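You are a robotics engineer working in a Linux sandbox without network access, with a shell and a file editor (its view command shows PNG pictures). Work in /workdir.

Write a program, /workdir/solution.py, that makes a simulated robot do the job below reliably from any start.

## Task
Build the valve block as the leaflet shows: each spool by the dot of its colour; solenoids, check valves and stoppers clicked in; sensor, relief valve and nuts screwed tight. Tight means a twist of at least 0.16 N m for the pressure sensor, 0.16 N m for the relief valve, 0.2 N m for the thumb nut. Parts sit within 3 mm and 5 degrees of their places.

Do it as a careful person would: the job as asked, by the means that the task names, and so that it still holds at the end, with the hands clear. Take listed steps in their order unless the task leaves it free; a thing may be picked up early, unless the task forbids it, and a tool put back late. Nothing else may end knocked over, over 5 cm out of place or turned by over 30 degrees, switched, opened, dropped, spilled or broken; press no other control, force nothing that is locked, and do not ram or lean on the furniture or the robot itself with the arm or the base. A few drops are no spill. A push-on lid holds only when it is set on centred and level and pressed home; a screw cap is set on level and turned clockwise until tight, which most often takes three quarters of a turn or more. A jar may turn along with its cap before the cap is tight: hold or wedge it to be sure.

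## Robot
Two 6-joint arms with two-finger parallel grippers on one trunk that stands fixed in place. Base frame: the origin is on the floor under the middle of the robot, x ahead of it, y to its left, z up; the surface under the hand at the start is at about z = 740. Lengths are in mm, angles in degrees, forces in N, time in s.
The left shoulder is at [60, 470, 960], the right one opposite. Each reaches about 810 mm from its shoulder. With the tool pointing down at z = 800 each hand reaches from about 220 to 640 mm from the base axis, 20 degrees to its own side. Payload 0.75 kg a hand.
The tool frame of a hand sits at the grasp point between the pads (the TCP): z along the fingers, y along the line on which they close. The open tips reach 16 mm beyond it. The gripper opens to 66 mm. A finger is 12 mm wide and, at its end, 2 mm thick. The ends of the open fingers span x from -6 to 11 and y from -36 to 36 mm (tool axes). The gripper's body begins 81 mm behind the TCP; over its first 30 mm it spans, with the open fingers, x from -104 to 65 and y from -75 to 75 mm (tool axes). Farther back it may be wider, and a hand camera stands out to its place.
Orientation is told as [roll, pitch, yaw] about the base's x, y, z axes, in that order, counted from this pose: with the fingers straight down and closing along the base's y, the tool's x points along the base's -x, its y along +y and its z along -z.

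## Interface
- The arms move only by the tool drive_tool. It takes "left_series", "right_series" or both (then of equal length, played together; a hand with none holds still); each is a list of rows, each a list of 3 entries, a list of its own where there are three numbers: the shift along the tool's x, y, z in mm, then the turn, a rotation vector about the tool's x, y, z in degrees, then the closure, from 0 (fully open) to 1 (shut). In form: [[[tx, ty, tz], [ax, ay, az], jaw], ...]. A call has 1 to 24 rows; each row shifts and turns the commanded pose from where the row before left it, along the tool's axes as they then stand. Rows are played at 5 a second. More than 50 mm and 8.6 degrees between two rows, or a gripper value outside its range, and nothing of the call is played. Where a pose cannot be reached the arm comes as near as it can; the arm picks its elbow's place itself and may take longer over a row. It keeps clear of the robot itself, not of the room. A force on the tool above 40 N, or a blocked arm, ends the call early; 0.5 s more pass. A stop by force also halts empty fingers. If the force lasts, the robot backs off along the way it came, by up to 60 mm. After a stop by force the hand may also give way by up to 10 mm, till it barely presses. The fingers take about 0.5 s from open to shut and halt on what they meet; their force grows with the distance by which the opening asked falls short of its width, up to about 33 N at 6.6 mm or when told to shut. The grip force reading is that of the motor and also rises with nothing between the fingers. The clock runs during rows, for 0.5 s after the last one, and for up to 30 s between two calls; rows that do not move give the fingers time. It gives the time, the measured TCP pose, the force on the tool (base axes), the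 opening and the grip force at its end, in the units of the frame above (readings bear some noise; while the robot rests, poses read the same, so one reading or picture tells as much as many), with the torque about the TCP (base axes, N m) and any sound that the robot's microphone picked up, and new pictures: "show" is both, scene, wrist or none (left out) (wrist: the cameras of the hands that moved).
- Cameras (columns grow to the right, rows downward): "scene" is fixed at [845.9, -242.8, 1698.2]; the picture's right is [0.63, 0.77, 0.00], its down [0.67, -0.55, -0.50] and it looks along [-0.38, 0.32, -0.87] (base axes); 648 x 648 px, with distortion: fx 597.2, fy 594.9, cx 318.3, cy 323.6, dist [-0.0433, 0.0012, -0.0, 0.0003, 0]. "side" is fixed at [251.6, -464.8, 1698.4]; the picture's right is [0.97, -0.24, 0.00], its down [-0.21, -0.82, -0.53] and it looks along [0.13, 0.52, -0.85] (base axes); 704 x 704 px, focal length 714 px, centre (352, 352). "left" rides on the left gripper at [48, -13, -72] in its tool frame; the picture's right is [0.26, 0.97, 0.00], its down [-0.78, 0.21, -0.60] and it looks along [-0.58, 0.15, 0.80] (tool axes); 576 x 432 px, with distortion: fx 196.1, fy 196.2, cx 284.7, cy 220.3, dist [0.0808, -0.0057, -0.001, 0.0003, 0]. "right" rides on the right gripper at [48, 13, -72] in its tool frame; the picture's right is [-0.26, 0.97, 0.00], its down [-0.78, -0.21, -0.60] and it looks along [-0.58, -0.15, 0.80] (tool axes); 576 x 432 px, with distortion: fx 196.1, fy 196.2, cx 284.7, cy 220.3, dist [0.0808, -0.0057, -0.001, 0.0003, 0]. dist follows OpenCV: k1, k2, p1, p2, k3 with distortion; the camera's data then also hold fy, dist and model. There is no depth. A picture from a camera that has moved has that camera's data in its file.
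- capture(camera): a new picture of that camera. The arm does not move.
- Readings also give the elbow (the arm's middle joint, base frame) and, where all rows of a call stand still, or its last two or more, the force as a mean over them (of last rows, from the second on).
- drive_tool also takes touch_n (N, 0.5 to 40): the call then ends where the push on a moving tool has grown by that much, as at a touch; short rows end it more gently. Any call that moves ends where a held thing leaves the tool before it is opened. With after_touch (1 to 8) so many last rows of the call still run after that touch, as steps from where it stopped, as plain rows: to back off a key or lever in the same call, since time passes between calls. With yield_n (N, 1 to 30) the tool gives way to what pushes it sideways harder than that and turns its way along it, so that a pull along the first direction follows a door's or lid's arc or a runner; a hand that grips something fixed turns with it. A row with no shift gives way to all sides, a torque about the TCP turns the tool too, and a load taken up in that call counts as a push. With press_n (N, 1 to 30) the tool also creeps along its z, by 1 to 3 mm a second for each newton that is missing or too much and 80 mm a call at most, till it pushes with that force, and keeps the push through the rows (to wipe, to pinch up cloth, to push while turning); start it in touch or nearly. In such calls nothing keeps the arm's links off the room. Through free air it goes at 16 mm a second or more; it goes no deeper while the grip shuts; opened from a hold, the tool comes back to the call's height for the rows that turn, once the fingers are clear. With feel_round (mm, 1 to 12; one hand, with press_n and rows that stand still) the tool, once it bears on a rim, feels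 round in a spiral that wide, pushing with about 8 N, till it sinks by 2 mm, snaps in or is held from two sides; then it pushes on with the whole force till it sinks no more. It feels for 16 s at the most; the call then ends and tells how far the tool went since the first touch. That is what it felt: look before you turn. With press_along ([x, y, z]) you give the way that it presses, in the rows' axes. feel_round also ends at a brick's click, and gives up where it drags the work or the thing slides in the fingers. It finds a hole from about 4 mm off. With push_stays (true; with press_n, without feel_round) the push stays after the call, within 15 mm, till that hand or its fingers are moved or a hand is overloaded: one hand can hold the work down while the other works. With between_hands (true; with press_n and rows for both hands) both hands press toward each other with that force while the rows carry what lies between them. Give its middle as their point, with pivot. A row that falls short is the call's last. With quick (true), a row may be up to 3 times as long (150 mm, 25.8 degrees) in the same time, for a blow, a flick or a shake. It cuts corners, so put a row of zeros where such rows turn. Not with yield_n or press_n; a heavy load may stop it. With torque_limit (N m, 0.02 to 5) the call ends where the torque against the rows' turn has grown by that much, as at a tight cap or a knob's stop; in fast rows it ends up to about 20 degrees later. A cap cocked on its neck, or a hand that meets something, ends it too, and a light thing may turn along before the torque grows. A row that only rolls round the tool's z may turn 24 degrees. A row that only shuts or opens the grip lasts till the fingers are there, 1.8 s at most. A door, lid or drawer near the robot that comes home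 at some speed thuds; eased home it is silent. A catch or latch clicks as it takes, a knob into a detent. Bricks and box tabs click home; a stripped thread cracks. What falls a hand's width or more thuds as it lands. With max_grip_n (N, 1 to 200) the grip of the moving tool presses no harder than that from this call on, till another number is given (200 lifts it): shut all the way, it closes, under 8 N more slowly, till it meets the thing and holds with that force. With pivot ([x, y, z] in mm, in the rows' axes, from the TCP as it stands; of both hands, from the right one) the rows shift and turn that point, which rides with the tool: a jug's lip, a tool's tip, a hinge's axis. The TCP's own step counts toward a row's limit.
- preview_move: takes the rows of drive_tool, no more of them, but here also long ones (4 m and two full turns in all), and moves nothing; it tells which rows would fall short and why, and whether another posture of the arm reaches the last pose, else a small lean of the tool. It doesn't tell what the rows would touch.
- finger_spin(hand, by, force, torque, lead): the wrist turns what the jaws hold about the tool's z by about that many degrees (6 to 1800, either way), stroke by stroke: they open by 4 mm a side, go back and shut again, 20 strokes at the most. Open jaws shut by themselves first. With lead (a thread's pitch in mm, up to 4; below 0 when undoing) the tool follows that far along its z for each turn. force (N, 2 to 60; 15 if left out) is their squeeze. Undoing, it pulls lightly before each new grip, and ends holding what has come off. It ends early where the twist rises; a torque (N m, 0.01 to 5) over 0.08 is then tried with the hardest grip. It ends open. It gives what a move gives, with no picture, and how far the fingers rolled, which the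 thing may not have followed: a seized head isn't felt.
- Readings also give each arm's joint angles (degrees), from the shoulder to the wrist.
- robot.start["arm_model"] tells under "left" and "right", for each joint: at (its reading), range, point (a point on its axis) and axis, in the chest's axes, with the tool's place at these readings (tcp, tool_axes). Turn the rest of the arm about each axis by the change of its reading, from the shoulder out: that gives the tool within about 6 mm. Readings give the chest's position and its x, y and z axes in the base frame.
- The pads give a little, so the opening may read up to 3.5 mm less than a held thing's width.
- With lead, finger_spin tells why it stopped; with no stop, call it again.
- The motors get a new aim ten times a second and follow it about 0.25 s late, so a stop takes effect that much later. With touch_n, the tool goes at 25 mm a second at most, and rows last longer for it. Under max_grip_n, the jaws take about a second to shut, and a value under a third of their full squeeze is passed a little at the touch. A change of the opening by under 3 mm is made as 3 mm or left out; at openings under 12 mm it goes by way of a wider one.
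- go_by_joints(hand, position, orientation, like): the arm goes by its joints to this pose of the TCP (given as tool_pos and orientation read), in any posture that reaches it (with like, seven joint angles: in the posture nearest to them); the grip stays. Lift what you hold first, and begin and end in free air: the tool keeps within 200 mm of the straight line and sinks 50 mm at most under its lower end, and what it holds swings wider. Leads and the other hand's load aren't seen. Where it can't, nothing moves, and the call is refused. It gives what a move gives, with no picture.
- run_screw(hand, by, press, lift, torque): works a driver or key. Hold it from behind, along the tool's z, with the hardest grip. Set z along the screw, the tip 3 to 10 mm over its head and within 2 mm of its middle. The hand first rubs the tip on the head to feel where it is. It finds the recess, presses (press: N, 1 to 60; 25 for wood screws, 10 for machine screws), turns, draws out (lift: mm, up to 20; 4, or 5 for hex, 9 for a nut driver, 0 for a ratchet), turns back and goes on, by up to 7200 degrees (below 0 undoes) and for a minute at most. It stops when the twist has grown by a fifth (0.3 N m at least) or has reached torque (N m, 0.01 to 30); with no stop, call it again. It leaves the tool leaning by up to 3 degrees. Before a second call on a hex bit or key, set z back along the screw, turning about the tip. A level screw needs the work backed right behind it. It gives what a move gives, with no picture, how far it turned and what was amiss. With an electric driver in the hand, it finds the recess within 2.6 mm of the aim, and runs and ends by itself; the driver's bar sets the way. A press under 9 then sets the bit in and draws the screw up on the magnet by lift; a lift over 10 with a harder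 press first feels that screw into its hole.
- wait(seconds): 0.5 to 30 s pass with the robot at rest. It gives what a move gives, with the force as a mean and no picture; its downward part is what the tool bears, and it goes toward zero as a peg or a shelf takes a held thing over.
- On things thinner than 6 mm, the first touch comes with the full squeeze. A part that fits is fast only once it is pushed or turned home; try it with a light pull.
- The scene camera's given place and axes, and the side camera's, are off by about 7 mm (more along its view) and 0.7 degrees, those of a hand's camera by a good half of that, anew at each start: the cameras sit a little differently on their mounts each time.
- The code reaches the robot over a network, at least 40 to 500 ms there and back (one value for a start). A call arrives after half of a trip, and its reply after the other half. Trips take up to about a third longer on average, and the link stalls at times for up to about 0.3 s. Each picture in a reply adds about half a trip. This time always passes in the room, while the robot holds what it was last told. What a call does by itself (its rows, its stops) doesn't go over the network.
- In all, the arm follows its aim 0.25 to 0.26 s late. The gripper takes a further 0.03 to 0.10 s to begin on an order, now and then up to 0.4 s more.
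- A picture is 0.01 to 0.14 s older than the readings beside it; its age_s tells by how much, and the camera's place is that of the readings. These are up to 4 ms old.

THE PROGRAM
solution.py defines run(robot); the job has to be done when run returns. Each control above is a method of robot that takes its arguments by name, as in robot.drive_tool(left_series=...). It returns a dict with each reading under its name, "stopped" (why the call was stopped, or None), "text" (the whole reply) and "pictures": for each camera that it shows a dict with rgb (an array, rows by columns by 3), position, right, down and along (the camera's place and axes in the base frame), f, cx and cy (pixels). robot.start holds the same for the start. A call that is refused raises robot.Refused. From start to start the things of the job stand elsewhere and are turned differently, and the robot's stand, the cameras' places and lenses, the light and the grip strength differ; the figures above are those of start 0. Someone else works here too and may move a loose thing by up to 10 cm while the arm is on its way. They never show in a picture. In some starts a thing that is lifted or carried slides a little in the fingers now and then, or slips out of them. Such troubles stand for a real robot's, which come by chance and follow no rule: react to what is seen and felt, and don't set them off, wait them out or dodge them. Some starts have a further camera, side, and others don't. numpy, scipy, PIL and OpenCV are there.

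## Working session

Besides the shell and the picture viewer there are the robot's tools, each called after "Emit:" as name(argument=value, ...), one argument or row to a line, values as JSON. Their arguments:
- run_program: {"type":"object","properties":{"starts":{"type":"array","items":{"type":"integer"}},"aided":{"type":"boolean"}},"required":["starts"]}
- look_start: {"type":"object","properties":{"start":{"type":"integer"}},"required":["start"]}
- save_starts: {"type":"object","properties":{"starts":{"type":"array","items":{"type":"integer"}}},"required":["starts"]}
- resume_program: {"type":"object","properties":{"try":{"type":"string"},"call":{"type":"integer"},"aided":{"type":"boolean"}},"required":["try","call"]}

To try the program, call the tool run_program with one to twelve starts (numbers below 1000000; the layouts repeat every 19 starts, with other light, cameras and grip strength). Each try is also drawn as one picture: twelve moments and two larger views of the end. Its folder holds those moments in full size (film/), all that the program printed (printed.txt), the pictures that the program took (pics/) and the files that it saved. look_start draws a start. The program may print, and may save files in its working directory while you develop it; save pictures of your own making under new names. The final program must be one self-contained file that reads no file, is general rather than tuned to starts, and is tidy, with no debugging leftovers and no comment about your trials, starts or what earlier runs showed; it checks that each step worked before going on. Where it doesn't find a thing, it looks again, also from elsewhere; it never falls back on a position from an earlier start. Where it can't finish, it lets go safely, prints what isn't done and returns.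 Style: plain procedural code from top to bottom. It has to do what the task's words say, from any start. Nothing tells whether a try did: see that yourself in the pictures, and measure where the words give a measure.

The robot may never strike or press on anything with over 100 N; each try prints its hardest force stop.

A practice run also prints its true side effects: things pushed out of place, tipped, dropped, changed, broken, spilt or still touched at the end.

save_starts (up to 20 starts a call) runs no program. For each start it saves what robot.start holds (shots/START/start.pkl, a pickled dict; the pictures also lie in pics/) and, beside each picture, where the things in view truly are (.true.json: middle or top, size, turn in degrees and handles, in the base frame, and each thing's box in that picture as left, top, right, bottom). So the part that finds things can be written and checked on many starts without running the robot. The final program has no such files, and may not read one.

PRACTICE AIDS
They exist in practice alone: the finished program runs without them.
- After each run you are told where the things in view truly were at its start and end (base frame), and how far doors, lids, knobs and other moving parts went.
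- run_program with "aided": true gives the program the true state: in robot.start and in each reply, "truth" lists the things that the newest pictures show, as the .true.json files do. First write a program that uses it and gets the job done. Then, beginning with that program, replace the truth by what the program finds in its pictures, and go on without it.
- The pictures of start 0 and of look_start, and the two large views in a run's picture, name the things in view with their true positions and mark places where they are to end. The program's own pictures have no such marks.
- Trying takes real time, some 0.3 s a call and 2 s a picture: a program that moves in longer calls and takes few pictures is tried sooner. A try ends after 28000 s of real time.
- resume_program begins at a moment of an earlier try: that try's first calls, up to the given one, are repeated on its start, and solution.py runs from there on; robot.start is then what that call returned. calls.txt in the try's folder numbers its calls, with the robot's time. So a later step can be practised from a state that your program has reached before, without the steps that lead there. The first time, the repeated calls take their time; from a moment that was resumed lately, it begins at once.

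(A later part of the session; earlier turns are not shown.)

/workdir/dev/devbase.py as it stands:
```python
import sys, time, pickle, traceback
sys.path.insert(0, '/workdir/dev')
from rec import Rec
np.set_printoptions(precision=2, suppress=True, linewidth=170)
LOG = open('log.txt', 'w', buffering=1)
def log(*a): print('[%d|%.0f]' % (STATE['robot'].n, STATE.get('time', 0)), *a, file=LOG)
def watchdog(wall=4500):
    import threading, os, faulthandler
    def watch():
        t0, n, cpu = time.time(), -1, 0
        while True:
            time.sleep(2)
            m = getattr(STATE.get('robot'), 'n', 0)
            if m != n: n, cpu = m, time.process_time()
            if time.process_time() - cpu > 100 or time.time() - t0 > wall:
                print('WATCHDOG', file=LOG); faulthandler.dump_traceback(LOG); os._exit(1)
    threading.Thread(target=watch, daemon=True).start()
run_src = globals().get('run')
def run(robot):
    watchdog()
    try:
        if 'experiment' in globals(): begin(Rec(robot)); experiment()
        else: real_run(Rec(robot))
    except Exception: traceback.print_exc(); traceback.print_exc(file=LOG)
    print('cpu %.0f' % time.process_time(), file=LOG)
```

```bash
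cd /workdir && cat src/60_handling.py
```

```text
# ---------------------------------------------------------------- taking up and putting down

def height_over(hand, p):
    return pose_now(hand)[0][2] - p[2]


def grasp_pose(move):
    """The grasp of a move with the tool pose for it, from where the part is now thought to be."""
    part = move["part"]
    held, axis = loosened(grasp(part["kind"], move["grasp"]), part["axis"], move["slip"])
    return (held,) + tool_for(held, part["p"], axis, move["line"])


def pick_cost(move, wider=0.0):
    (held, p, axes), part = grasp_pose(move), move["part"]
    return tool_cost(move["hand"], p[None], axes[None], HOVER, held["opening"][None] + wider, obstacles(part), floor_under(part["p"]))[0]


def look_before(move):
    """Goes over the part of a move and measures it and its neighbours. Tells whether the move still holds."""
    hand, part = move["hand"], move["part"]
    (held, p, axes), cost, before = grasp_pose(move), pick_cost(move), dict(part)
    hover = postures(hand, p + way_in(axes) * HOVER, axes)
    set_order(hand)
    eye = camera_pose(hand, hover - ARM[hand]["error"][:6], ARM[hand]["error"])[0]
    views = [view for view in best_views(STATE["looks"], part["p"], 3)
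             if np.linalg.norm(view["p"] - part["p"]) < 260 and angle_between(view["p"] - part["p"], eye - part["p"]) > 30][:1]
    views = views or look_from_aside(hand, part, [eye], hover)
    roomy = arm_clearance(hand, obstacles(), hover[None], finger_points(FULL_OPENING))[0] >= 8
    opening = FULL_OPENING if roomy else held["opening"]
    views.append(view_from(hand, hover, obstacles(), opening))
    if len(best_views(views, part["p"], 2)) < 2:
        views += look_from_aside(hand, part, [view["p"] for view in views], hover)
        ARM[hand]["jaw"] = closure(opening)
        travel(hand, hover, obstacles())
    review(views, part)
    STATE["looks"] = views if is_loose(part) else []
    return (is_loose(part) and np.linalg.norm(part["p"] - before["p"]) < 20 and angle_between(part["axis"], before["axis"]) < 12
            and pick_cost(move) < cost + 2.5)


def sink(hand, p, axes, way):
    """Goes the last bit down to a tool pose. Gives the height at which the tool stays over it."""
    above = max(height_over(hand, p), 1.0) / way[2]
    steer(hand, postures(hand, p + way * np.outer([0.7, 0.4, 0.2, 0.07, 0], above), axes))
    extra = 0.0
    for _ in range(2):
        if height_over(hand, p) > 0.8 and ARM[hand]["force"][2] < 8:
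            extra += min(height_over(hand, p), 2.5)
            steer(hand, postures(hand, (p - UP * extra)[None], axes))
    return height_over(hand, p)


def withdraw(hand, height=HOVER, **options):
    """Lifts the tool clear of what lies between the fingers."""
    p, axes = pose_now(hand)
    path = posture(hand, p + way_in(axes) * np.outer([0.05, 0.12, 0.25, 0.45, 0.7, 1], height), axes)
    path = path[~np.isnan(path).any(1)]
    return steer(hand, path if len(path) else [joints_now(hand) - [0, 5, 0, 0, 0, 0]], **options)


def still_held(hand):
    held = ARM[hand]["held"]
    if not max(min(held["grip"], held["width"] - 1) - 3.5, 2.5) < ARM[hand]["width"] < held["grip"] + 3.5:
        raise Trouble("the %s slipped in the fingers" % held["kind"])


def lift(hand, height=HOVER):
    """Lifts the held part, and lets go of it if it is stuck."""
    held, (p, axes) = ARM[hand]["held"], pose_now(hand)
    if withdraw(hand, height)["stopped"] and height_over(hand, p) < 10:
        STATE["loose"] = STATE["loose"] + [loose_part(held["kind"], p + axes @ held["p"], axes @ held["axis"])]
        let_go(hand)
        raise Trouble("the %s did not come up" % held["kind"])


def take_up(move):
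    """Grips the part of a move and lifts it."""
    hand, part = move["hand"], move["part"]
    (held, p, axes), cost = grasp_pose(move), pick_cost(move)
    opening = held["opening"] + max(wider for wider in (0, 3, 6, 10) if pick_cost(move, wider) <= cost + 0.9)
    ARM[hand]["jaw"], STATE["looks"] = closure(opening), []
    part.update(sure=False, failed=part.get("failed", 0) + blame(hand, held))
    home_in(hand, p + way_in(axes) * 17, axes, GRIP_POINT, 1.8, way_in(axes))
    short = sink(hand, p, axes, way_in(axes))
    if short > np.clip(13 - held["depth"], 3.5, 5.5):
        withdraw(hand)
        raise Trouble("the fingers did not get down beside the " + part["kind"])
    if short > 1.5 and ARM[hand]["force"][2] > 5:
        relax(hand)
    p, axes = pose_now(hand)
    set_opening(hand, 0, 3)
    thickest = max(held["width"], 2 * stack(part["kind"])[2].max() - 1.5)
    if not max(held["width"] - 7, 3) < ARM[hand]["width"] < thickest + 3:
        set_opening(hand, max(opening, ARM[hand]["width"] + 7), 2)
        withdraw(hand)
        raise Trouble("the fingers missed the " + part["kind"])
    if not any(move["slip"]) and not held["axis"][1]:
        held.update(p=axes.T @ (part["p"] - p) * [1, 0, 1], axis=unit(axes.T @ part["axis"] * [1, 0, 1]))
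    ARM[hand]["held"] = {**held, "p": held["p"] * [1, 0, 1], "grip": ARM[hand]["width"], "origin": part, "line": move["line"]}
    STATE["loose"] = but(STATE["loose"], part)
    lift(hand)
    still_held(hand)


def let_go(hand, **options):
    """Opens the fingers as far as there is room for them and takes them away."""
    width = max(ARM[hand]["held"]["width"], ARM[hand]["width"])
    relax(hand)
    set_opening(hand, width + 7.5, 2)
    if width + 2 < ARM[hand]["width"] < width + 5.5:
        set_opening(hand, ARM[hand]["width"] - 1, 2)
    ARM[hand]["held"] = None
    return withdraw(hand, **options)


def lower(hand, p, axes, goal, push=0.0, step=3.0):
    """Leads the tool straight down to a height over p, with a push that grows on the way. Gives the height reached."""
    height = max(height_over(hand, p), goal)
    count = max(int((height - goal) / step) + 1, 3 if push else 1)
    share = np.arange(1, count + 1) / count
    steer(hand, postures(hand, p + np.outer(height + share * (goal - height), UP), axes), push=push * share)
    return height_over(hand, p)


def put_down(hand, end, line):
    """Sets the held part down on the bench."""
    p, axes = tool_for(ARM[hand]["held"], end["p"], end["axis"], line)
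    travel(hand, postures(hand, p + UP * HOVER, axes), obstacles(), 1, "wrist")
    steer(hand, postures(hand, p + np.outer([30, 18, 11, 7], UP), axes))
    if ARM[hand]["width"] < 2.5:
        raise Trouble("the %s fell out of the fingers" % end["kind"])
    if lower(hand, p, axes, -3) < -1.5:
        lower(hand, p, axes, -5.5)
    STATE["loose"] = STATE["loose"] + [loose_part(end["kind"], end["p"], end["axis"])]
    let_go(hand)


def clear_hands():
    """Sets down what a hand still holds, or notes where it has lost it. Failing that, a part goes back to where it lay."""
    for hand, arm in ARM.items():
        held, (p, axes) = arm["held"], pose_now(hand)
        if held is None:
            continue
        part = {"kind": held["kind"], "p": p + axes @ held["p"], "axis": axes @ held["axis"]}
        if arm["width"] < 2.5:
            arm["held"], STATE["last seen"][held["kind"]] = None, part["p"]
            withdraw(hand)
            continue
        held["tries"] = held.get("tries", int(np.linalg.norm(part["p"] - held["origin"]["p"]) < HOVER + 15)) + 1
        move = plan_move(part, seats_of(held["kind"]), 1, False, hand) if held["tries"] % 2 else {"cost": np.inf}
        put_down(hand, *((move["end"], move["end line"]) if np.isfinite(move["cost"]) else (held["origin"], held["line"])))


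def push_aside(move):
    """Takes up the part of a move and pushes another one along the bench with it."""
    hand, pushed = move["hand"], move["pushed"]
    take_up(move)
    path, axes = tool_for(ARM[hand]["held"], move["path"], move["end axis"], move["end line"])
    travel(hand, postures(hand, path[0] + UP * HOVER, axes), obstacles())
    still_held(hand)
    home_in(hand, path[0] + UP * 12, axes, GRIP_POINT, 2.0)
    if sink(hand, path[0], axes, UP) < 4:
        steer(hand, postures(hand, np.linspace(*path, int(np.linalg.norm(path[1] - path[0]) / 4) + 2), axes))
        pushed["p"] = pushed["p"] + move["shift"]
    pushed.update(sure=False, failed=0, pushed=True)
    withdraw(hand)


# ---------------------------------------------------------------- fitting

def feel_for_hole(hand, p, axes):
    """Lets the arm feel round for a hole. Gives the place p, shifted to where it found one."""
    relax(hand)
    if not play(hand, [], 3, press_n=10, feel_round=4, press_along=(axes.T @ -UP).tolist())["stopped"]:
        set_order(hand)
    return np.append(pose_now(hand)[0][:2], p[2])


def gets_past(hand, p, axes, depth):
    """Lowers the held part, with a light push if need be. Tells whether it gets down to a height over p, or clicks."""
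    began = STATE["time"]
    return any(lower(hand, p, axes, depth - 1, push) < depth + 2 or STATE["click"] > began for push in (0, 5))


def find_hole(hand, kind, p, axes):
    """Comes down on a hole, and then on places round it, till the held part enters. Gives that place, or None."""
    held, (meets, release, _) = ARM[hand]["held"], FITS[kind]
    tip = held["p"] - held["axis"] * half_length(kind) * (kind != "strap")
    for k in [0] + list(range(14)):
        place = p + about(2, 137.5 * k)[0] * 1.15 * np.sqrt(k)
        home_in(hand, place + UP * (meets + 5), axes, tip, 0.9)
        if height_over(hand, p) > max(meets, 0) + 12 or ARM[hand]["width"] < 2.5:
            break
        if gets_past(hand, place, axes, max(meets - 5, release)):
            return place
    return None


def push_till_click(hand, kind, p, axes, began):
    """Pushes the held part home. Tells whether it clicked, or else stands in its hole so that it may be let go."""
    release = FITS[kind][1]
    for push in (8, 16, 22, 27):
        if STATE["click"] <= began and ARM[hand]["width"] > 2.5:
            if lower(hand, p, axes, max(release - 2, height_over(hand, p) - (14 if push < 10 else 4)), push, 4) > -3.5:
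                return STATE["click"] > began
    return STATE["click"] > began or height_over(hand, p) > release - 2 or kind in STATE["failed"]


def lead_in(hand, kind, p, axes):
    """Leads the held part from over its hole down to where it is let go. Tells whether it got far enough."""
    release, began = FITS[kind][1], STATE["time"]
    p = find_hole(hand, kind, p, axes)
    if p is None:
        return False
    if kind in INNER_EDGES and STATE["click"] <= began:
        depth = max(INNER_EDGES[kind] - 5, release)
        if not gets_past(hand, p, axes, depth):
            p = feel_for_hole(hand, p, axes)
            if height_over(hand, p) > depth + 2.5 and STATE["click"] <= began:
                return False
    if kind in CLICKING:
        return push_till_click(hand, kind, p, axes, began)
    for push in (0, 4, 8):
        if height_over(hand, p) > release + 1.5:
            lower(hand, p, axes, max(release - 0.5, height_over(hand, p) - 14), push, 5)
    if height_over(hand, p) > release + 4:
        p = feel_for_hole(hand, p, axes)
    if height_over(hand, p) < release - 3:
        lower(hand, p, axes, release)
    return height_over(hand, p) < release + 4


def check_seated(hand, part, view):
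    """Makes sure that a part is seen in its seat, in the view at hand or else in one more from aside."""
    for _ in range(2):
        rating = rated(part, [free_pixels(view, STATE["loose"])])
        if rating["share"] > -0.2 and rating["seen"] > 0.04:
            return
        view = (look_from_aside(hand, part, [view["p"]], joints_now(hand)) + [view])[0]
    if rated(part, [free_pixels(view, STATE["loose"])])["share"] < -0.2:
        take_back(part)


def put_in(hand, seat, line):
    """Brings the held part over its seat and leads it in."""
    held, kind, hover = ARM[hand]["held"], seat["kind"], max(FITS[seat["kind"]][0], 0) + 26
    p, axes = tool_for(held, raised_to(seat, 0), seat["axis"], line)
    travel(hand, postures(hand, p + UP * hover, axes), obstacles(), 1, "wrist")
    still_held(hand)
    began = STATE["time"]
    if not lead_in(hand, kind, p, axes) or ARM[hand]["width"] < 2.5:
        STATE["failed"][kind] = STATE["failed"].get(kind, 0) + blame(hand, held)
        relax(hand)
        lift(hand, max(hover - height_over(hand, p), 15))
        raise Trouble("the %s did not go in" % kind)
    clicked = STATE["click"] > began
    part = {**seat, "seat": seat, "done": clicked if kind in CLICKING else kind not in THREADS, "turned": 0.0, "presses": 0}
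    part["p"] = raised_to(seat, THREADS[kind][1]) if kind in THREADS else seat["p"]
    STATE["fitted"].append(part)
    view = hand_view(hand, let_go(hand, rest=1, show="wrist"))
    if kind not in CLICKING:
        check_seated(hand, part, view)


def take_back(part):
    """Counts a part as loose again and finds out where it is."""
    loose = loose_part(part["kind"], part["p"], part["axis"])
    STATE["fitted"], STATE["loose"] = but(STATE["fitted"], part), STATE["loose"] + [loose]
    inspect(loose)
    raise Trouble("the %s is not in its seat" % part["kind"])


def press_home(part):
    """Pushes a part down with the shut fingertips till it clicks."""
    kind, began = part["kind"], STATE["time"]
    yaw, pitch = (a.ravel() for a in np.meshgrid(np.arange(-180, 180, 15.0), np.arange(-30, 31, 5.0)))
    axes = np.concatenate([tool_axes(yaw, pitch), tool_axes(yaw) @ about(0, pitch)])
    p, maps = part["p"] + UP * half_length(kind) - axes @ FINGERTIP, obstacles(part)
    costs = np.array([tool_cost(hand, p, axes, HOVER, 0 * p[:, 0], maps, TABLE_Z) for hand in SIDE])
    side, k = np.unravel_index((costs + STATE["random"].random(costs.shape) * part["presses"]).argmin(), costs.shape)
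    hand, p, axes = list(SIDE)[side], p[k], axes[k]
    part["presses"] += 1
    take_turn(hand)
    ARM[hand]["jaw"] = 1.0
    travel(hand, postures(hand, p + UP * HOVER, axes), obstacles())
    home_in(hand, p + UP * (4 - FITS[kind][2]), axes, FINGERTIP, 1.2)
    for push in (5, 16, 24, 30, 36):
        if STATE["click"] <= began and height_over(hand, p) > -4:
            lower(hand, p, axes, max(-1, height_over(hand, p) - (24 if push < 10 else 5)), push, 4)
    gone = height_over(hand, p) <= -4
    relax(hand)
    withdraw(hand)
    part["done"] = STATE["click"] > began
    if not part["done"] and (gone or part["presses"] > 1):
        take_back(part)


def turning_grasp(part):
    """The hand, grasp and cross lines, in clockwise order, for the longest easy stroke round an upright part."""
    kind, maps, best = part["kind"], obstacles(part), (np.inf,)
    table, lines = grasps(kind), ring(48)[::-1]
    for index in np.nonzero(table["usual"] & (table["axis"][:, 2] < -0.75) & (table["cost"] == 0))[0]:
        held = grasp(kind, index)
        held["p"] = held["p"] - [3.5, 0, 0]
        p, axes = tool_for(held, part["seat"]["p"] - UP * 1.2, UP, lines)
        for hand in SIDE:
            costs = tool_cost(hand, p, axes, 33, np.full(len(p), held["width"] + 7.5), maps, STATE["fixture"]["block"][2])
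            q = posture(hand, p, axes)
            for count in (37, 31, 25, 22, 19, 16, 13, 10, 7):
                runs = (np.arange(len(p))[:, None] + np.arange(count)) % len(p)
                smooth = np.nan_to_num(np.abs(np.diff(q[runs], axis=1)), nan=99).max((1, 2)) < 25
                total = np.where(smooth, costs[runs].max(1) + 75 / count + abs(held["axis"][0]) * 12, np.inf)
                if total.min() < best[0]:
                    best = (total.min(), hand, held, lines[runs[total.argmin()]])
    if not np.isfinite(best[0]):
        raise Trouble("no hand can turn the " + kind)
    return best[1:]


def screw_tight(part):
    """Turns a part clockwise, stroke by stroke, till the twist stops two strokes running."""
    kind, (hand, held, lines) = part["kind"], turning_grasp(part)
    (whole, takes), stroke, opening, tight = THREADS[kind], 7.5 * (len(lines) - 1), held["width"] + 7.5, 0
    p, axes = tool_for(held, part["p"], UP, lines[0])
    take_turn(hand)
    ARM[hand]["jaw"] = closure(opening)
    travel(hand, postures(hand, p + UP * HOVER, axes), obstacles())
    home_in(hand, p + UP * 20, axes, GRIP_POINT, 1.0)
    sink(hand, p, axes, UP)
    for _ in range(int(1.7 * whole / stroke) + 4):
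        part["p"] = raised_to(part["seat"], np.interp(part["turned"] + stroke / 2, [0, whole], [takes, FITS[kind][2]]))
        path = postures(hand, *tool_for(held, part["p"] - UP * 1.2, UP, lines))
        quick = bool(part["turned"] + stroke + 90 < whole and not tight)
        ARM[hand]["jaw"] = 1.0
        reply = steer(hand, path[3::3] if quick else path[1:], pause=1, quick=quick, torque_limit=TIGHTENING_TORQUE)
        gripped, reached = ARM[hand]["width"] > held["width"] - 6, np.abs(path - joints_now(hand)).max(1).argmin()
        twisted = "torque" in str(reply["stopped"]) or reply[hand + "_wrist_torque"][2] > TIGHTENING_TORQUE
        part["turned"], tight = part["turned"] + 7.5 * reached, tight + 1 if twisted else 0
        ARM[hand]["jaw"] = closure(opening)
        if tight == 2 or not gripped:
            break
        steer(hand, path[:reached + 1:3][::-1], pause=1, quick=True)
    set_opening(hand, opening, 2)
    view = hand_view(hand, withdraw(hand, rest=1, show="wrist"))
    if not gripped:
        take_back(part)
    check_seated(hand, part, view)
    if tight < 2:
        raise Trouble("the %s does not get tight" % kind)
    part.update(p=part["seat"]["p"], done=True)
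```

```bash
cd /workdir && cat src/00_head.py src/70_main.py
```

```text
"""Builds the valve block."""
from itertools import product

import cv2
import numpy as np
from scipy import ndimage
from scipy.spatial.transform import Rotation

cv2.setNumThreads(1)

# ---------------------------------------------------------------- the robot

UP = np.array([0.0, 0.0, 1.0])
SIDE = {"left": 1, "right": -1}
UPPER_ARM = np.array([59.55, 0.0, 300.0])
FOREARM = 300.0
FULL_STRETCH = 605.36  # from the shoulder to the wrist
HAND_LENGTH = 200.0
FLANGE = np.array([[0.0, 0, 1], [0, 1, 0], [-1, 0, 0]])
TOOL_DOWN = np.diag([-1.0, 1, -1])
JOINT_LOW = np.array([-100.0, -70, 16, -125, 8, -168])
JOINT_HIGH = np.array([100.0, 69.3, 165, 125, 122, 168])
# Degrees by which each joint sags for each metre of lever of the elbow, the wrist and the hand, and by which friction holds it back.
SAG = np.array([[0, 0, 0], [0.97, 2.01, 1.0], [0, 2.09, 0.15], [0, 0, 2.5], [0, 0, 1.75], [0, 0, 0]])
FRICTION = np.array([0.32, 0.15, 0.41, 0.18, 0.15, 0.29])
SAG_FRICTION = np.array([0, 0.48, 0, 0, 0, 0])
COMPLIANCE = np.array([0.29, 0.27, 0.29, 0.57, 0.57, 2.5])  # degrees per N m
STAND_FRONT, STAND_TOP, SHOULDER_RADIUS = 180.0, 850.0, 122.0
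FARTHEST = 790.0  # from a shoulder to a part that may still be got at
GRIP_POINT = np.array([3.0, 0.0, 9.0])
FINGERTIP = np.array([3.75, 0.0, 16.0])
FULL_OPENING = 66.0
MOUNT_PLACE = {"left": np.array([48.4, -12.9, -71.8]), "right": np.array([48.4, 12.9, -72.2])}
MOUNT_AXES = {hand: np.array([[0.2562 * s, -0.7759, -0.5766], [0.9666, 0.2053 * s, 0.1532 * s], [0.0, -0.5965, 0.8026]])
              for hand, s in SIDE.items()}
RAIL_IN_PICTURE = 0.86  # below this share of its height, a hand's picture shows the gripper's rail
# A finger's cross sections along the tool's z: z, least x, greatest x, thickness.
FINGER = np.array([[-75, -30, 28, 28], [-50, -28, 28, 26], [-25, -17.5, 20.5, 20], [0, -7, 13, 9], [16, -1, 8.5, 2]], float)
# Boxes of the gripper's body in the tool frame; the second is the camera of the right hand.
BODY = (((-24, -75, -111), (24, 75, -81)), ((36, -4, -111), (65, 30, -81)), ((-104, -20, -142), (-30, 20, -95)),
        ((-36, -36, -235), (36, 36, -111)))

# ---------------------------------------------------------------- the fixtures

TABLE_Z = 740.0
BENCH_LOW, BENCH_HIGH = np.array([-228.0, -700.0]), np.array([480.0, 700.0])  # the most that the bench reaches from the block
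BORE_X, DOT_X, PORT_X = 22.0, 2.0, -28.0
BORE_Y = (66.0, 22.0, -22.0, -66.0)
STUD_Y = (96.0, -96.0)
# Round marks on the top face of each fixture: x, y and radius, from the middle of that face.
FIXTURES = {
    "block": {"top": 57.0, "half": (48.0, 110.0), "marks": np.array(
        [(DOT_X, y, 4.9) for y in BORE_Y] + [(BORE_X, y, 11.95) for y in BORE_Y]
        + [(PORT_X, y, r) for y, r in ((90, 9.6), (54, 6.1), (18, 8.75), (-18, 8.75), (-54, 6.1), (-90, 7.45))])},
    "long tray": {"top": 17.0, "likely": (45, -280, 0), "half": (58.0, 120.0), "marks": np.array(
        [(-32, y, r) for y, r in ((100, 9.5), (50, 6.1), (0, 6.4), (-50, 8.4), (-100, 8.3))] + [(30, 90, 9.4)], float)},
    "short tray": {"top": 17.0, "likely": (45, 275, 0), "half": (58.0, 110.0), "marks": np.array(
        [(-30, y, 8.35) for y in (87, 29, -29, -87)] + [(30, y, 11.6) for y in (87, 29, -29, -87)], float)},
}
PLATE_HALF, PLATE_TOP = (60.5, 140.5), 12.0
CLAMP = ((122, -30, (8.0, 11.0), "black"), (113, -38, (21.0, 4.0), "steel"))  # at each end of the block: y, top, half sizes
STUD_SHOULDER, STUD_HEIGHT = 39.5, 62.0
LEAFLET_HALF, LEAFLET_LEAN, LEAFLET_HEIGHT, LEAFLET_DEPTH = 211.0, 152.0, 264.0, 190.0

# ---------------------------------------------------------------- the parts

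# Colours after white balance: middle and spread of log(R/G) and of log(B/G), range of the log brightness.
MAT_RGB = np.array([88.0, 112.0, 104.0])
MIRRORED_MAT = 72.0  # the brightness of the mat in a glossy black face
COLOURS = {
    "mat": (-0.22, 0.045, -0.07, 0.035, 3.9, 5.2), "tray": (0.02, 0.04, -0.07, 0.045, 3.9, 5.6),
    "steel": (-0.04, 0.07, -0.01, 0.04, 4.1, 5.7), "black": (-0.01, 0.06, 0.0, 0.045, 2.5, 4.4),
    "blue": (-0.42, 0.14, 0.6, 0.16, 4.2, 5.6), "red": (0.9, 0.25, 0.04, 0.08, 4.6, 5.5),
    "plum": (0.8, 0.25, 0.04, 0.08, 4.0, 5.2), "orange": (0.55, 0.09, -0.6, 0.17, 4.7, 5.6),
    "brass": (0.11, 0.11, -0.6, 0.25, 4.25, 5.6), "yellow": (0.14, 0.07, -1.0, 0.3, 4.5, 5.6),
    "hole": (0.6, 0.5, -0.3, 0.35, 2.5, 4.1), "dark plum": (1.05, 0.3, 0.04, 0.08, 3.0, 4.2),
}
CLASSES = tuple(COLOURS)
# Each part is a stack of cylinders from its lower end up: (height of the cylinder's top, radius, colour).
# The holes are the radii of the openings in its lower and upper end.
SPOOL = ((9, 8, "steel"), (16, 4.5, "steel"), (26, 8, "steel"), (34, 4.5, "steel"))
SHAPES = {
    "red spool": {"stack": SPOOL + ((48, 6.5, "red"),), "holes": (0, 0)},
    "blue spool": {"stack": SPOOL + ((48, 6.5, "blue"),), "holes": (0, 0)},
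    "solenoid": {"stack": ((7, 11.5, "brass"), (12, 14, "brass"), (49, 14, "black"), (64, 8, "orange")), "holes": (7, 0)},
    "strap": {"stack": ((216, 15, "blue"),), "holes": (0, 0)},
    "nut": {"stack": ((9, 8.5, "brass"), (12, 11, "brass"), (26, 13, "brass")), "holes": (4.5, 4.5)},
    "strainer": {"stack": ((2.5, 8, "brass"), (21, 7.5, "steel"), (25, 9, "yellow"), (47, 4.5, "yellow")), "holes": (0, 0)},
    "sensor": {"stack": ((8, 8, "steel"), (17, 12.5, "steel"), (26, 11.5, "steel"), (47, 12, "black"), (54, 6.5, "black")),
               "holes": (5, 0)},
    "relief valve": {"stack": ((20, 6, "steel"), (29, 10, "brass"), (41, 7, "brass"), (58, 13.5, "blue")), "holes": (0, 0)},
    "check valve": {"stack": ((18, 5.2, "steel"), (30, 8.3, "brass")), "holes": (0, 0)},
    "stopper": {"stack": ((9.5, 7.8, "plum"), (11.3, 10.4, "plum"), (22, 7.5, "plum")), "holes": (0, 5.6)},
}
STRAP_THICKNESS = 8.0
STRAP_HOLES = [(y, 8.8) for y in BORE_Y] + [(y, 4.7) for y in STUD_Y]
COUNTS = {"red spool": 2, "blue spool": 2, "solenoid": 4, "strap": 1, "nut": 2, "strainer": 1, "sensor": 1,
          "relief valve": 1, "check valve": 2, "stopper": 2}
# Where a part is gripped: its depth along the tool's z, then the heights over its lower end, the usual one first.
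GRIPS = {"red spool": (9.5, 41.5, 21, 6), "blue spool": (9.5, 41.5, 21, 6), "solenoid": (5, 38, 20, 58), "strap": (9, 108, 84, 132, 46, 170),
         "nut": (7, 20, 15), "strainer": (9, 40, 14), "sensor": (6, 39, 18), "relief valve": (6, 50, 25, 10),
         "check valve": (9.5, 26, 20, 8), "stopper": (11, 18.5, 5)}
# How a part goes in, by the height of its lower end over the block's top:
# where it meets its hole, where it is let go, and where it ends.
FITS = {"red spool": (-9, -28, -37), "blue spool": (-9, -28, -37), "solenoid": (11, -9, -9), "strap": (62, 41, 40),
        "nut": (62, 57, 47.5), "strainer": (0, -24, -36.5), "sensor": (10, -3, -8), "relief valve": (0, -15.5, -20),
        "check valve": (0, -18, -18), "stopper": (0, -10, -10)}
# The height of a second edge on which a part may catch.
INNER_EDGES = {"solenoid": 0, "strap": 55, "strainer": -15, "sensor": 0}
CLICKING = ("solenoid", "check valve", "stopper")
# The degrees by which a threaded part is turned, and the height at which its thread takes.
THREADS = {"nut": (2130, 55), "sensor": (1080, -3.5), "relief valve": (1060, -15.5)}
TIGHTENING_TORQUE = 0.27

ARM = {}
STATE = {}




# ---------------------------------------------------------------- the job

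def leaflet_steps():
    """The seats in the order of the leaflet, in groups of one kind."""
    steps = [[seat(kind, BORE_X, y) for y in BORE_Y if STATE["dots"][y] == kind] for kind in ("red spool", "blue spool")]
    steps += [[seat("solenoid", BORE_X, y) for y in BORE_Y], [seat("strap", BORE_X, 0)], [seat("nut", BORE_X, y) for y in STUD_Y]]
    steps += [[seat(kind, PORT_X, y) for y in ys] for kind, ys in (
        ("strainer", [90]), ("sensor", [90]), ("relief valve", [-90]), ("check valve", [54, -54]), ("stopper", [18, -18]))]
    return [seats for seats in steps if seats]


def carry_out(move):
    if look_before(move):
        take_up(move)
        (put_in if move["to seat"] else put_down)(move["hand"], move["end"], move["end line"])


def catch_up():
    """Empties the hands and finds out where the parts are that were pushed or lost."""
    clear_hands()
    for part in STATE["loose"]:
        if part.pop("pushed", False) and is_loose(part):
            inspect(part)
    for kind in COUNTS:
        if lacking(kind) and (kind in STATE["last seen"] or not STATE["searches"]):
            search(kind)


def off_block(part):
    """How far a part lies beside the block; below zero on top of it."""
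    block = STATE["fixture"]["block"]
    return (np.abs((part["p"] - block[:3]) @ about(2, block[3]))[:2] - FIXTURES["block"]["half"]).max()


def make_room(part):
    """For a part that can't be taken up: moves a neighbour out of the way, or else the part itself."""
    if not part["sure"]:
        return inspect(part)
    for other in sorted(but(STATE["loose"], part), key=lambda other: np.linalg.norm(other["p"] - part["p"]))[:4]:
        if np.isfinite(pick_costs(part, obstacles(part, other), 3)[0].min()):
            move = plan_move(other, seats_of(other["kind"]), 3, False)
            if np.isfinite(move["cost"]):
                return carry_out(move)
    move = plan_push(part)
    if not np.isfinite(move["cost"]):
        part["sure"] = False
        raise Trouble("the %s can't be got at" % part["kind"])
    if look_before(move):
        push_aside(move)


def set_aside(part):
    """Does the next thing that brings a part to a free place on the mat."""
    part["set aside"] = part.get("set aside", 0) + 1
    move = plan_move(part, seats_of(part["kind"]), 3, False)
    if np.isfinite(move["cost"]):
        carry_out(move)
    else:
        make_room(part)


def shut_in(part, steps):
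    """Whether the parts that are fitted before a part would make it hard to take up."""
    upto = [seats[0]["kind"] for seats in steps].index(part["kind"])
    if part["p"][0] < STATE["fixture"]["block"][0] + 30 and off_block(part) > 70 or "spool" in part["kind"]:
        return False
    later = obstacles(part, further=[seat for seats in steps[:upto + 1] for seat in seats])
    if pick_costs(part, later, 1)[0].min() < 8:
        return False
    now, cost = pick_costs(part, obstacles(part), 3)[0].min(), pick_costs(part, later, 3)[0].min()
    return cost >= max(8, now + 2)


def fetch_early(steps):
    """Brings the parts that the growing assembly would shut in to a free place."""
    passed = []
    for _ in range(80):
        try:
            catch_up()
            parts = but(STATE["loose"], *passed)
            if not parts:
                return
            part = min(parts, key=lambda part: part.get("set aside", 0) // 3)
            if part.get("set aside", 0) < 8 and shut_in(part, steps):
                set_aside(part)
            else:
                passed.append(part)
        except Trouble as trouble:
            print("Trying again:", trouble)


def advance(seats):
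    """Does the next thing that brings a part nearer to one of some empty seats. What lies on the block goes first."""
    kind = seats[0]["kind"]
    strays = [part for part in STATE["loose"] if off_block(part) < 0 and part.get("set aside", 0) < 6]
    parts = of_kind(STATE["loose"], kind)
    if strays:
        return set_aside(strays[0])
    if not parts:
        return search(kind)
    move = best_move(parts, seats)
    if np.isfinite(move["cost"]):
        carry_out(move)
    else:
        make_room(min(parts, key=lambda part: part["sure"]))


def do_step(seats):
    """Fills some seats, with a limited number of attempts. Tells whether that worked."""
    for _ in range(16 + 8 * len(seats)):
        try:
            catch_up()
            begun = [part for part in STATE["fitted"] if not part["done"]]
            if begun:
                (screw_tight if begun[0]["kind"] in THREADS else press_home)(begun[0])
            elif empty(seats):
                advance(empty(seats))
            else:
                return True
        except Trouble as trouble:
            print("Trying again:", trouble)
    return False


def finish():
    """Sets down what is still held and takes the hands away."""
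    for _ in range(4):
        try:
            clear_hands()
            for hand in SIDE:
                park(hand)
            return
        except Trouble as trouble:
            print("Trying again:", trouble)


def run(robot):
    begin(robot)
    try:
        survey()
    except Trouble as trouble:
        print("Nothing is fitted:", trouble)
        return
    steps = leaflet_steps()
    STATE["seats"] = sum(steps, [])
    fetch_early(steps)
    for seats in steps:
        if not do_step(seats):
            break
    finish()
    left = but(STATE["seats"], *[part["seat"] for part in STATE["fitted"] if part["done"]])
    print("Not done: " + ", ".join(seat["kind"] for seat in left) if left else "The valve block is built.")
```

```bash
cd /workdir && cat src/50_plan.py; cat e0.py | head -120
```

```text
# ---------------------------------------------------------------- planning the grasps

CRAMPED = np.array([np.inf, 8.0, 4.5, 2.2, 0.8, 0.0, 0.0, 0.0])
HOVER = 45.0
REGRASP_COST = 9.0


def firm_grip(kind, height, depth, axis):
    """A part's middle in the tool frame and the width at which the fingers meet it, when it is gripped at about some height.

    The grip moves along the part till no finger's edge bears on a step, which would squeeze it out. Gives how far it moved, too.
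    """
    p = np.array([3.5, 0, depth]) - (height - half_length(kind)) * axis
    if kind == "strap":
        return p, 2 * stack(kind)[2][0], 0
    face = np.array([(x, 0, z) for z in np.arange(16, -30, -1.5)
                     for x in np.linspace(*(np.interp(z, FINGER[:, 0], FINGER[:, k]) for k in (1, 2)), 9)]) - p
    low, high, radii, _ = stack(kind)
    along, shifts = (face @ axis)[:, None], np.arange(-9, 9.1, 0.5)[:, None, None]
    room = (radii ** 2 - (face ** 2).sum(1, keepdims=True) + along ** 2) * (along + shifts > low) * (along + shifts < high)
    widths = 2 * np.sqrt(np.maximum(room.max((1, 2)), 0))
    firm = (ndimage.maximum_filter1d(widths, 11) - ndimage.minimum_filter1d(widths, 11) < 2.5) & (ndimage.minimum_filter1d(widths, 19) > 0)
    moved = np.where(firm & (np.abs(shifts.ravel()) < 4.6), np.abs(shifts.ravel() - 0.1), 12 + np.abs(shifts.ravel()))
    k = moved.argmin()
    return p - shifts[k, 0] * axis, widths[k], moved[k]


def grasps(kind):
    """The ways to hold a part, in the tool frame. The usual ones grip it where it can be fitted from."""
    key = ("grasps", kind)
    if key not in STATE:
        rows, (depth, *heights) = [], GRIPS[kind]
        for height in heights:
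            for less, play in ((0, 9.0), (3 * (depth < 9), 6.5), (12 - depth, 6.5)):
                for axis in about(1, -np.arange(-180, 180, 7.5)) @ -UP:
                    p, width, moved = firm_grip(kind, height, depth + less, axis)
                    usual = height == heights[0] and depth + less < 12 or kind == "strap"
                    cost = 0.3 * less + (play < 9) + 2 * (height != heights[0]) + 3 * (depth + less >= 12) + 0.5 * max(moved - 1, 0)
                    rows.append((p, axis, [0, 1, 0], depth + less, width, width + play, cost, usual))
        length = 2 * half_length(kind)
        for side, lean, depth, x in product((1, -1) if length < 60 else (), (0, 10, -10), (7, 9.5, 11.5), (0, 2, 3.5, 5, 7)):
            cost = 4 + abs(x - 3.5) + 3 * (depth > 10) + abs(lean) / 5
            rows.append(([x, 0, depth], about(0, lean)[:, 1] * side, [1, 0, 0], depth, length, length + 8 + abs(lean) / 10, cost, False))
        STATE[key] = dict(zip(("p", "axis", "across", "depth", "width", "opening", "cost", "usual"), map(np.array, zip(*rows))))
    return STATE[key]


def grasp(kind, index):
    return {"kind": kind, "index": index, **{name: column[index] for name, column in grasps(kind).items()}}


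def tool_for(held, p, axis, line):
    """The tool pose that puts a held part at a place and along an axis, with the grasp's cross line along a given line."""
    line = unit(line - axis * (line * axis).sum(-1, keepdims=True))
    axes = (np.stack([axis + 0 * line, line, cross(axis + 0 * line, line)], -1)
            @ np.stack([held["axis"], held["across"], cross(held["axis"], held["across"])], -2))
    return p - apply(axes, held["p"]), axes


def way_in(axes):
    """The steepest line along which the open fingers pass by what lies between them."""
    return unit(UP - axes[..., 1] * axes[..., 2:, 1])


def cross_lines(kind, axis, exact):
    """The lines square to a part's axis along which it may be gripped."""
    rolls = np.arange(0, 360, 7.5 if exact else 20)
    if abs(axis[2]) < 0.7:
        rolls = np.add.outer([0.0, 180.0], np.arange(-50, 51, 10) if exact else [-20, 0, 20]).ravel()
    rolls = np.radians([0, 180] if kind == "strap" else rolls)
    u, v = square_to(axis)
    return np.outer(np.cos(rolls), u) + np.outer(np.sin(rolls), v)


def tool_cost(hand, p, axes, rise, opening, maps, floor):
    """How awkward tool poses are that are reached from above: infinite where they can't be had."""
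    q = posture(hand, p, axes)
    good = np.nonzero(slack(hand, q) > 0)[0]
    room = np.full(len(q), -1.0)
    room[good] = np.minimum(slack(hand, q[good]), slack(hand, posture(hand, p[good] + way_in(axes[good]) * rise, axes[good])))
    cost = np.where(room > 0, np.maximum(14 - room, 0) / 5 + np.maximum(25 - q[:, 4], 0) / 8 + np.abs(q[:, 3]) / 70 + np.abs(q[:, 5]) / 250
                    + (angle_between(axes[:, :, 2], -UP) / 35) ** 2 + np.abs(axes[:, 2, 1]) * 6, np.inf)
    good = np.nonzero(room > 0)[0]
    if maps is not None and len(good):
        fingers = (finger_points(0) + opening[good, None, None, None] * np.array([[[0, 0.5, 0]], [[0, -0.5, 0]]])).reshape(len(good), -1, 3)
        fingers = (p[good, None] + fingers @ back(axes[good])).astype(np.float32)
        free = (fingers[..., 2] > height_at(maps[..., 0], fingers) - 0.8).all(1)
        cost[good[~free]], good, fingers = np.inf, good[free], fingers[free]
        if len(good):
            fingers[..., 2] = np.maximum(fingers[..., 2], floor + 9.5)
            body = arm_clearance(hand, maps, q[good], np.zeros((0, 3)))
            margin = np.minimum(np.maximum(clearance(maps, fingers), 0), np.where(body < 8, body * 0.6, body))
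            cost[good] += CRAMPED[np.searchsorted(MARGINS, margin, side="right")]
    return cost


def loosened(held, axis, slip):
    """Grasps in which the closing fingers are to swing a part round by some degrees and to shift it by some mm, and its axis then."""
    swing, shift = slip
    return ({**held, "p": held["p"] + [0, shift, 0], "opening": held["opening"] + 0.7 * abs(swing) + 2 * abs(shift)},
            about(2, swing) @ axis)


def floor_under(p):
    return height_at(STATE["heights"], p + ring(4) * 4).min()


def grasp_costs(kind, places, axis, wanted, maps=None, rise=HOVER, slip=(0, 0), path=False):
    """For a part at some places, or along a path of them: the cost of each wanted grasp by each hand, and its cross line."""
    table, axis = loosened(grasps(kind), axis, slip)
    lines, wanted = cross_lines(kind, axis, maps is not None), wanted & (table["opening"] <= FULL_OPENING)
    shift, axes = tool_for({name: table[name][:, None] for name in ("p", "axis", "across")}, np.zeros(3), axis, lines[None])
    kept = np.nonzero((axes[..., 2, 2] < -0.5) & (np.abs(axes[..., 2, 1]) < 0.6) & wanted[:, None])
    p, axes = (places[:, None] + shift[kept]).reshape(-1, 3), np.tile(axes[kept], (len(places), 1, 1))
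    opening = np.tile(table["opening"][kept[0]], len(places))
    costs = np.full((len(places), 2) + shift.shape[:2], np.inf, np.float32)
    floor = floor_under(places[0])
    for k, hand in enumerate(SIDE):
        costs[:, k][:, kept[0], kept[1]] = tool_cost(hand, p, axes, rise, opening, maps, floor).reshape(len(places), -1)
    costs = costs.max(0) if path else costs
    return costs.min(-1) + table["cost"] / 2, lines[costs.argmin(-1)]


def pick_costs(part, maps, freedom):
    """For each hand and grasp: the cost of taking a part up, the cross line, and the slip as the fingers close."""
    kind, table = part["kind"], grasps(part["kind"])
    slips = [(0, 0)]
    if freedom > 2 and kind != "strap":
        slips += [(0, 7), (0, -7), (0, 14), (0, -14), (0, 21), (0, -21)]
        if abs(part["axis"][2]) < 0.3:
            slips += [(swing * a, shift * b) for swing, shift in ((15, 0), (30, 0), (43, 0), (15, 9), (30, 4)) for a in (1, -1) for b in (1, -1)]
    slips = np.array(list(dict.fromkeys(slips)))
    middle = (np.abs(((table["p"] - [3.5, 0, 9]) * table["axis"]).sum(1)) < 14) & (table["axis"][:, 1] == 0)
    costs, lines = (np.concatenate(column) for column in zip(*(
        grasp_costs(kind, part["p"][None], part["axis"], (table["usual"] | (freedom > 1)) & (middle | (slip[0] == 0)), maps, slip=slip)
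        for slip in slips)))
    costs = costs + (np.abs(slips) @ [0.11, 0.25] + 2 * slips.any(1))[:, None, None]
    best = costs.argmin(0)
    return costs.min(0) + part.get("failed", 0), np.take_along_axis(lines, best[None, ..., None], 0)[0], slips[best]


def seat(kind, x, y):
    """A part as it is to sit in the block."""
    half = STRAP_THICKNESS / 2 if kind == "strap" else half_length(kind)
    axis = about(2, STATE["fixture"]["block"][3])[:, 1] if kind == "strap" else UP
    return {"kind": kind, "p": on_fixture("block", [x, y, FITS[kind][2] + half]), "axis": axis}


def raised_to(seat, height):
    """The middle of a part that stands over its seat with its lower end at some height over the block's top."""
    return seat["p"] + UP * (height - FITS[seat["kind"]][2])


def seat_costs(seat, maps):
    kind, (meets, let_go, _) = seat["kind"], FITS[seat["kind"]]
    costs, lines = grasp_costs(kind, raised_to(seat, let_go)[None], seat["axis"], grasps(kind)["usual"], maps, max(meets, 0) - let_go + 28)
    return costs[0] + STATE["failed"].get(kind, 0), lines[0]


def blame(hand, held):
    """Further costs for a grasp that failed and for those like it."""
    alike = angle_between(grasps(held["kind"])["axis"], held["axis"]) < 20
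    return 1 + 3.0 * np.outer([other == hand for other in SIDE], alike)


def free_places(kind, maps, near):
    """Places on the mat with room for a part and the fingers, the nearest to a point first."""
    low, high = STATE["bench"]
    xs, ys = np.arange(low[0] + 55, STATE["fixture"]["block"][0] + 60, 14), np.arange(low[1] + 55, high[1] - 55, 14)
    grid = np.stack(np.meshgrid(xs, ys, [TABLE_Z]), -1).reshape(-1, 3)
    around = np.vstack([ring(8) * 12, ring(16) * (half_length(kind) + 10)]) + UP * 9.5
    grid = grid[clearance(maps, grid[:, None] + around) >= MARGINS[-1]]
    places = np.zeros((0, 3))
    for place in grid[np.argsort(np.linalg.norm(grid[:, :2] - near[:2], axis=1))]:
        if len(places) < 40 and np.linalg.norm(places - place, axis=1).min(initial=99) > 50:
            places = np.vstack([places, place])
    return places


def stations(kind, maps, near, wanted):
    """Poses in which a part can be put down to be gripped anew, with a first guess at the costs of the grasps there."""
    places, poses, costs = free_places(kind, maps, near), [], [np.zeros((0, 2, len(wanted)))]
    for axis in [UP] * (kind != "check valve") + list(ring(12)) if len(places) else []:
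        middles = places + UP * (half_length(kind) if axis[2] else stack(kind)[2].max())
        poses += [{"kind": kind, "p": p, "axis": axis} for p in middles]
        costs.append(grasp_costs(kind, middles, axis, wanted)[0] + 1.5)
    return poses, np.concatenate(costs)


def plan_move(part, seats, freedom, to_seat=True, holder=None):
    """The next move of a part toward one of some seats. Freedom 1 allows ways over the table, 2 any grasp, 3 slips."""
    kind, maps, usual = part["kind"], obstacles(part), grasps(part["kind"])["usual"]
    if holder is None:
        source, source_lines, slips = pick_costs(part, maps, freedom)
    else:
        source, source_lines, slips = np.full((2, len(usual)), np.inf), np.zeros((2, len(usual), 3)), np.zeros((2, len(usual), 2))
        source[list(SIDE).index(holder), ARM[holder]["held"]["index"]] = 0
    ends, onward = list(seats), np.zeros(len(seats))
    costs, lines = (list(column) for column in zip(*(seat_costs(seat, maps) for seat in seats)))
    costs, wanted = np.array(costs), usual | (source.min(0) < source.min() + 4)
    if freedom and kind != "strap" and np.isfinite(source).any():
        poses, guessed = stations(kind, obstacles(), (part["p"] + seats[0]["p"]) / 2, wanted)
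        ends, lines, costs = ends + poses, lines + [None] * len(poses), np.concatenate([costs, guessed])
        onward = np.append(onward, np.full(len(poses), np.inf))
    barred = np.where((np.arange(len(ends)) < len(seats))[:, None, None] & (slips.any(-1) | (not to_seat)), np.inf, 0)
    for _ in range(40):
        rests = [onward]
        for _ in range(2):
            holding = (costs + rests[-1][:, None, None]).min(0)
            rests.append(np.minimum(onward, (costs + holding).min((1, 2)) + REGRASP_COST))
        chain, start = [], source + barred
        for rest in rests[::-1]:
            options = start + costs + rest[:, None, None]
            chain.append((options.min(),) + np.unravel_index(options.argmin(), options.shape))
            start = costs[chain[-1][1]]
            if chain[-1][1] < len(seats):
                break
        vague = [end for _, end, _, _ in chain if lines[end] is None]
        if not vague or not np.isfinite(chain[0][0]):
            break
        for end in vague:
            costs[end], lines[end] = (a[0] for a in grasp_costs(kind, ends[end]["p"][None], ends[end]["axis"], wanted, maps))
    total, end, hand, index = chain[0]
    if not np.isfinite(total) or lines[end] is None:
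        return {"cost": np.inf}
    return {"cost": total, "part": part, "hand": list(SIDE)[hand], "grasp": index, "slip": slips[hand, index], "end": ends[end],
            "to seat": end < len(seats), "line": source_lines[hand, index], "end line": lines[end][hand, index]}


def best_move(parts, seats):
    """The best move of any of some parts; more freedom is taken only where the moves without it are awkward."""
    best = {"cost": np.inf}
    for freedom, enough in enumerate((REGRASP_COST + 6, REGRASP_COST + 14, REGRASP_COST + 20, np.inf)):
        best = min([best] + [plan_move(part, seats, freedom) for part in parts], key=lambda move: move["cost"])
        if best["cost"] < enough:
            break
    return best


def push_goals(part):
    """Straight pushes after which a part could be taken up, as cost, direction and length, the best first."""
    maps, goals, lengths = obstacles(part), [], np.arange(25.0, 130, 20)
    hull = np.maximum(hull_points(part)[::3], [0, -np.inf, TABLE_Z + 5])
    for way in ring(16):
        costs = []
        for length in lengths:
            if clearance(maps, hull + way * length) >= 0 and length == lengths[len(costs)]:
                costs.append(min(pick_costs({**part, "p": part["p"] + way * length, "failed": 0}, maps, 2)[0].min(), 30))
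        goals += [(np.mean(costs[max(k - 1, 0):k + 2]) + lengths[k] / 30 + 4 * abs(way @ part["axis"]), way, lengths[k])
                  for k in range(len(costs)) if costs[k] < 30]
    return sorted(goals, key=lambda goal: goal[0])


def plan_push(part):
    """The best move in which a long part, held by its upper end, pushes a part to where it can be taken up."""
    maps, best = obstacles(part), {"cost": np.inf}
    pushers = [other for other in but(STATE["loose"], part) if 20 < half_length(other["kind"]) < 40]
    sources = [pick_costs(other, obstacles(other), 2) for other in pushers]
    axes = [UP] + [unit(UP + 0.6 * unit((shoulder - part["p"]) * [1, 1, 0])) for shoulder in STATE["shoulder"].values()]
    for gain, way, length in push_goals(part)[:30]:
        for kind, axis in product(sorted({other["kind"] for other in pushers}), axes) if gain + 6 < best["cost"] else ():
            radius, table = stack(kind)[2][0], grasps(kind)
            near = radius + 1 - ((hull_points(part) - part["p"]) @ way).min()
            path = part["p"] * [1, 1, 0] + np.outer(np.linspace(-near - 7, length - near, 5), way)
            path += UP * (TABLE_Z + 4 + radius * np.hypot(*axis[:2]))
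            if clearance(maps, path[:, None] + ring(8) * radius).min() < MARGINS[1]:
                continue
            path += axis * half_length(kind)
            costs, lines = grasp_costs(kind, path, axis, ((GRIP_POINT - table["p"]) * table["axis"]).sum(1) > 4, maps, path=True)
            for other, (source, source_lines, slips) in zip(pushers, sources):
                if other["kind"] == kind and gain + (source + costs).min() < best["cost"]:
                    at = np.unravel_index((source + costs).argmin(), costs.shape)
                    best = {"cost": gain + source[at] + costs[at], "part": other, "hand": list(SIDE)[at[0]], "grasp": at[1],
                            "slip": slips[at], "line": source_lines[at], "pushed": part, "shift": way * length,
                            "path": path[[0, -1]], "end axis": axis, "end line": lines[at]}
    return bestcat: e0.py: No such file or directory
```

```bash
cd /workdir && cat mk.py; ls dev; cat dev/e0.py | head -150; cat ed.py; cat sg.py
```

```text
import sys,subprocess
open('/workdir/dev/_tmp.py','w').write(''.join(open('/workdir/dev/'+f).read()+'\n' for f in ['devbase.py','trace.py',sys.argv[1]]))
subprocess.run(['python3','build.py','dev/_tmp.py'])
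__pycache__
_tmp.py
cam.py
devbase.py
e0.py
e2.py
e3.py
e30.py
e4.py
e5.py
e6.py
e7.py
e8.py
e9.py
kin.py
off.py
rec.py
sol.py
trace.py
x.py

def sub(f,a,b):
    f='/workdir/'+('' if '/' in f else 'src/')+f; s=open(f).read(); assert a in s,(f,a); open(f,'w').write(s.replace(a,b,1))
def fn(f,name,new):
    """replaces a top-level function"""
    import re
    f='/workdir/'+('' if '/' in f else 'src/')+f; s=open(f).read(); m=re.search(r'^def %s\(.*?(?=^\S|\Z)'%name,s.replace('\ndef %s('%name,'\ndef %s('%name),re.S|re.M)
    i=s.index('def %s('%name); m=re.search(r'\n\n\n(?=\S)',s[i:]); j=i+m.start() if m else len(s.rstrip())
    open(f,'w').write(s[:i]+new.strip('\n')+s[j:] if new.strip() else s[:i]+s[j:].lstrip('\n'))
import sys,re
# sg.py run start a b [pattern]: compact log lines of the calls a..b
for l in open(f'runs/{sys.argv[1]}_start{sys.argv[2]}/log.txt'):
    m=re.match(r'\[(\d+)\|\d+\]',l)
    if m and int(sys.argv[3])<=int(m.group(1))<=int(sys.argv[4]) and re.search(sys.argv[5] if len(sys.argv)>5 else '',l):
        print(m.group(1),re.sub(r'; the commanded pose is now.*?(?= e | nt|$)','',re.sub(r' +',' ',l[m.end():].strip())).replace('stopped in row','stop').replace('(left hand)','').replace('(right hand)','')[:140])
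```

```bash
cd /workdir && cat tr.py; python3 tr.py 025 | cut -c1-260
```

```text
import sys,re,collections
run=sys.argv[1]
import glob
for d in sorted(glob.glob(f'runs/{run}_start*'),key=lambda d:int(d.split('start')[1])):
    L=open(d+'/log.txt').read().split('\n'); c=collections.Counter(l.split('TROUBLE ')[1][:44] for l in L if 'TROUBLE' in l)
    n=lambda k: sum(1 for l in L if re.search(r'\] +'+k,l))
    print(d.split('start')[1],'take',n('take_up'),'feel',n('feel_for'),'press',n('press_home'),'search',n('search'),'insp',n('inspect'),'push',n('push_aside'),'back',n('take_back'),[int(float(l.split()[-2])) for l in L if 'TURNED' in l],dict(c))
19 take 24 feel 0 press 2 search 1 insp 1 push 0 back 1 [2235, 2197, 1087, 1080] {'the stopper is not in its seat': 1}
20 take 21 feel 0 press 0 search 1 insp 0 push 0 back 0 [2220, 2205, 1087, 1080] {'the solenoid slipped in the fingers': 1}
21 take 23 feel 0 press 0 search 2 insp 0 push 0 back 0 [2212, 2467, 1087, 1087] {}
22 take 25 feel 0 press 2 search 0 insp 0 push 0 back 0 [2872, 2182, 1087, 1087] {'the stopper did not go in': 1}
26 take 22 feel 0 press 0 search 1 insp 8 push 2 back 0 [2197, 2235, 1072, 1102] {"the solenoid can't be got at": 4, 'the check valve slipped in the fingers': 1}
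28 take 26 feel 1 press 2 search 3 insp 1 push 0 back 0 [2175, 2190, 1080, 1087] {'the red spool did not go in': 1, 'the arm was stopped on its way: stopped in r': 3}
29 take 27 feel 1 press 2 search 1 insp 0 push 0 back 0 [2190, 2197, 1087, 1087] {'the arm was stopped on its way: stopped in r': 1}
30 take 11 feel 0 press 2 search 9 insp 21 push 0 back 1 [] {'the arm was stopped on its way: stopped in r': 3, 'the solenoid is not in its seat': 1, "the solenoid can't be got at": 20}
33 take 20 feel 0 press 2 search 0 insp 0 push 0 back 0 [2332, 2182, 1095, 1080] {}
34 take 23 feel 1 press 0 search 0 insp 0 push 0 back 0 [2205, 2190, 1080, 1087] {'the check valve did not go in': 1}
36 take 33 feel 0 press 1 search 3 insp 2 push 0 back 1 [2190, 2212, 1072, 1080] {'the fingers did not get down beside the chec': 2, 'the fingers missed the nut': 1, 'the arm was stopped on its way: stopped in r': 3, 'the check valve is not in its seat': 1}
37 take 22 feel 0 press 2 search 1 insp 0 push 0 back 0 [2287, 2205, 1087, 1080] {'the arm was stopped on its way: stopped in r': 1}
```

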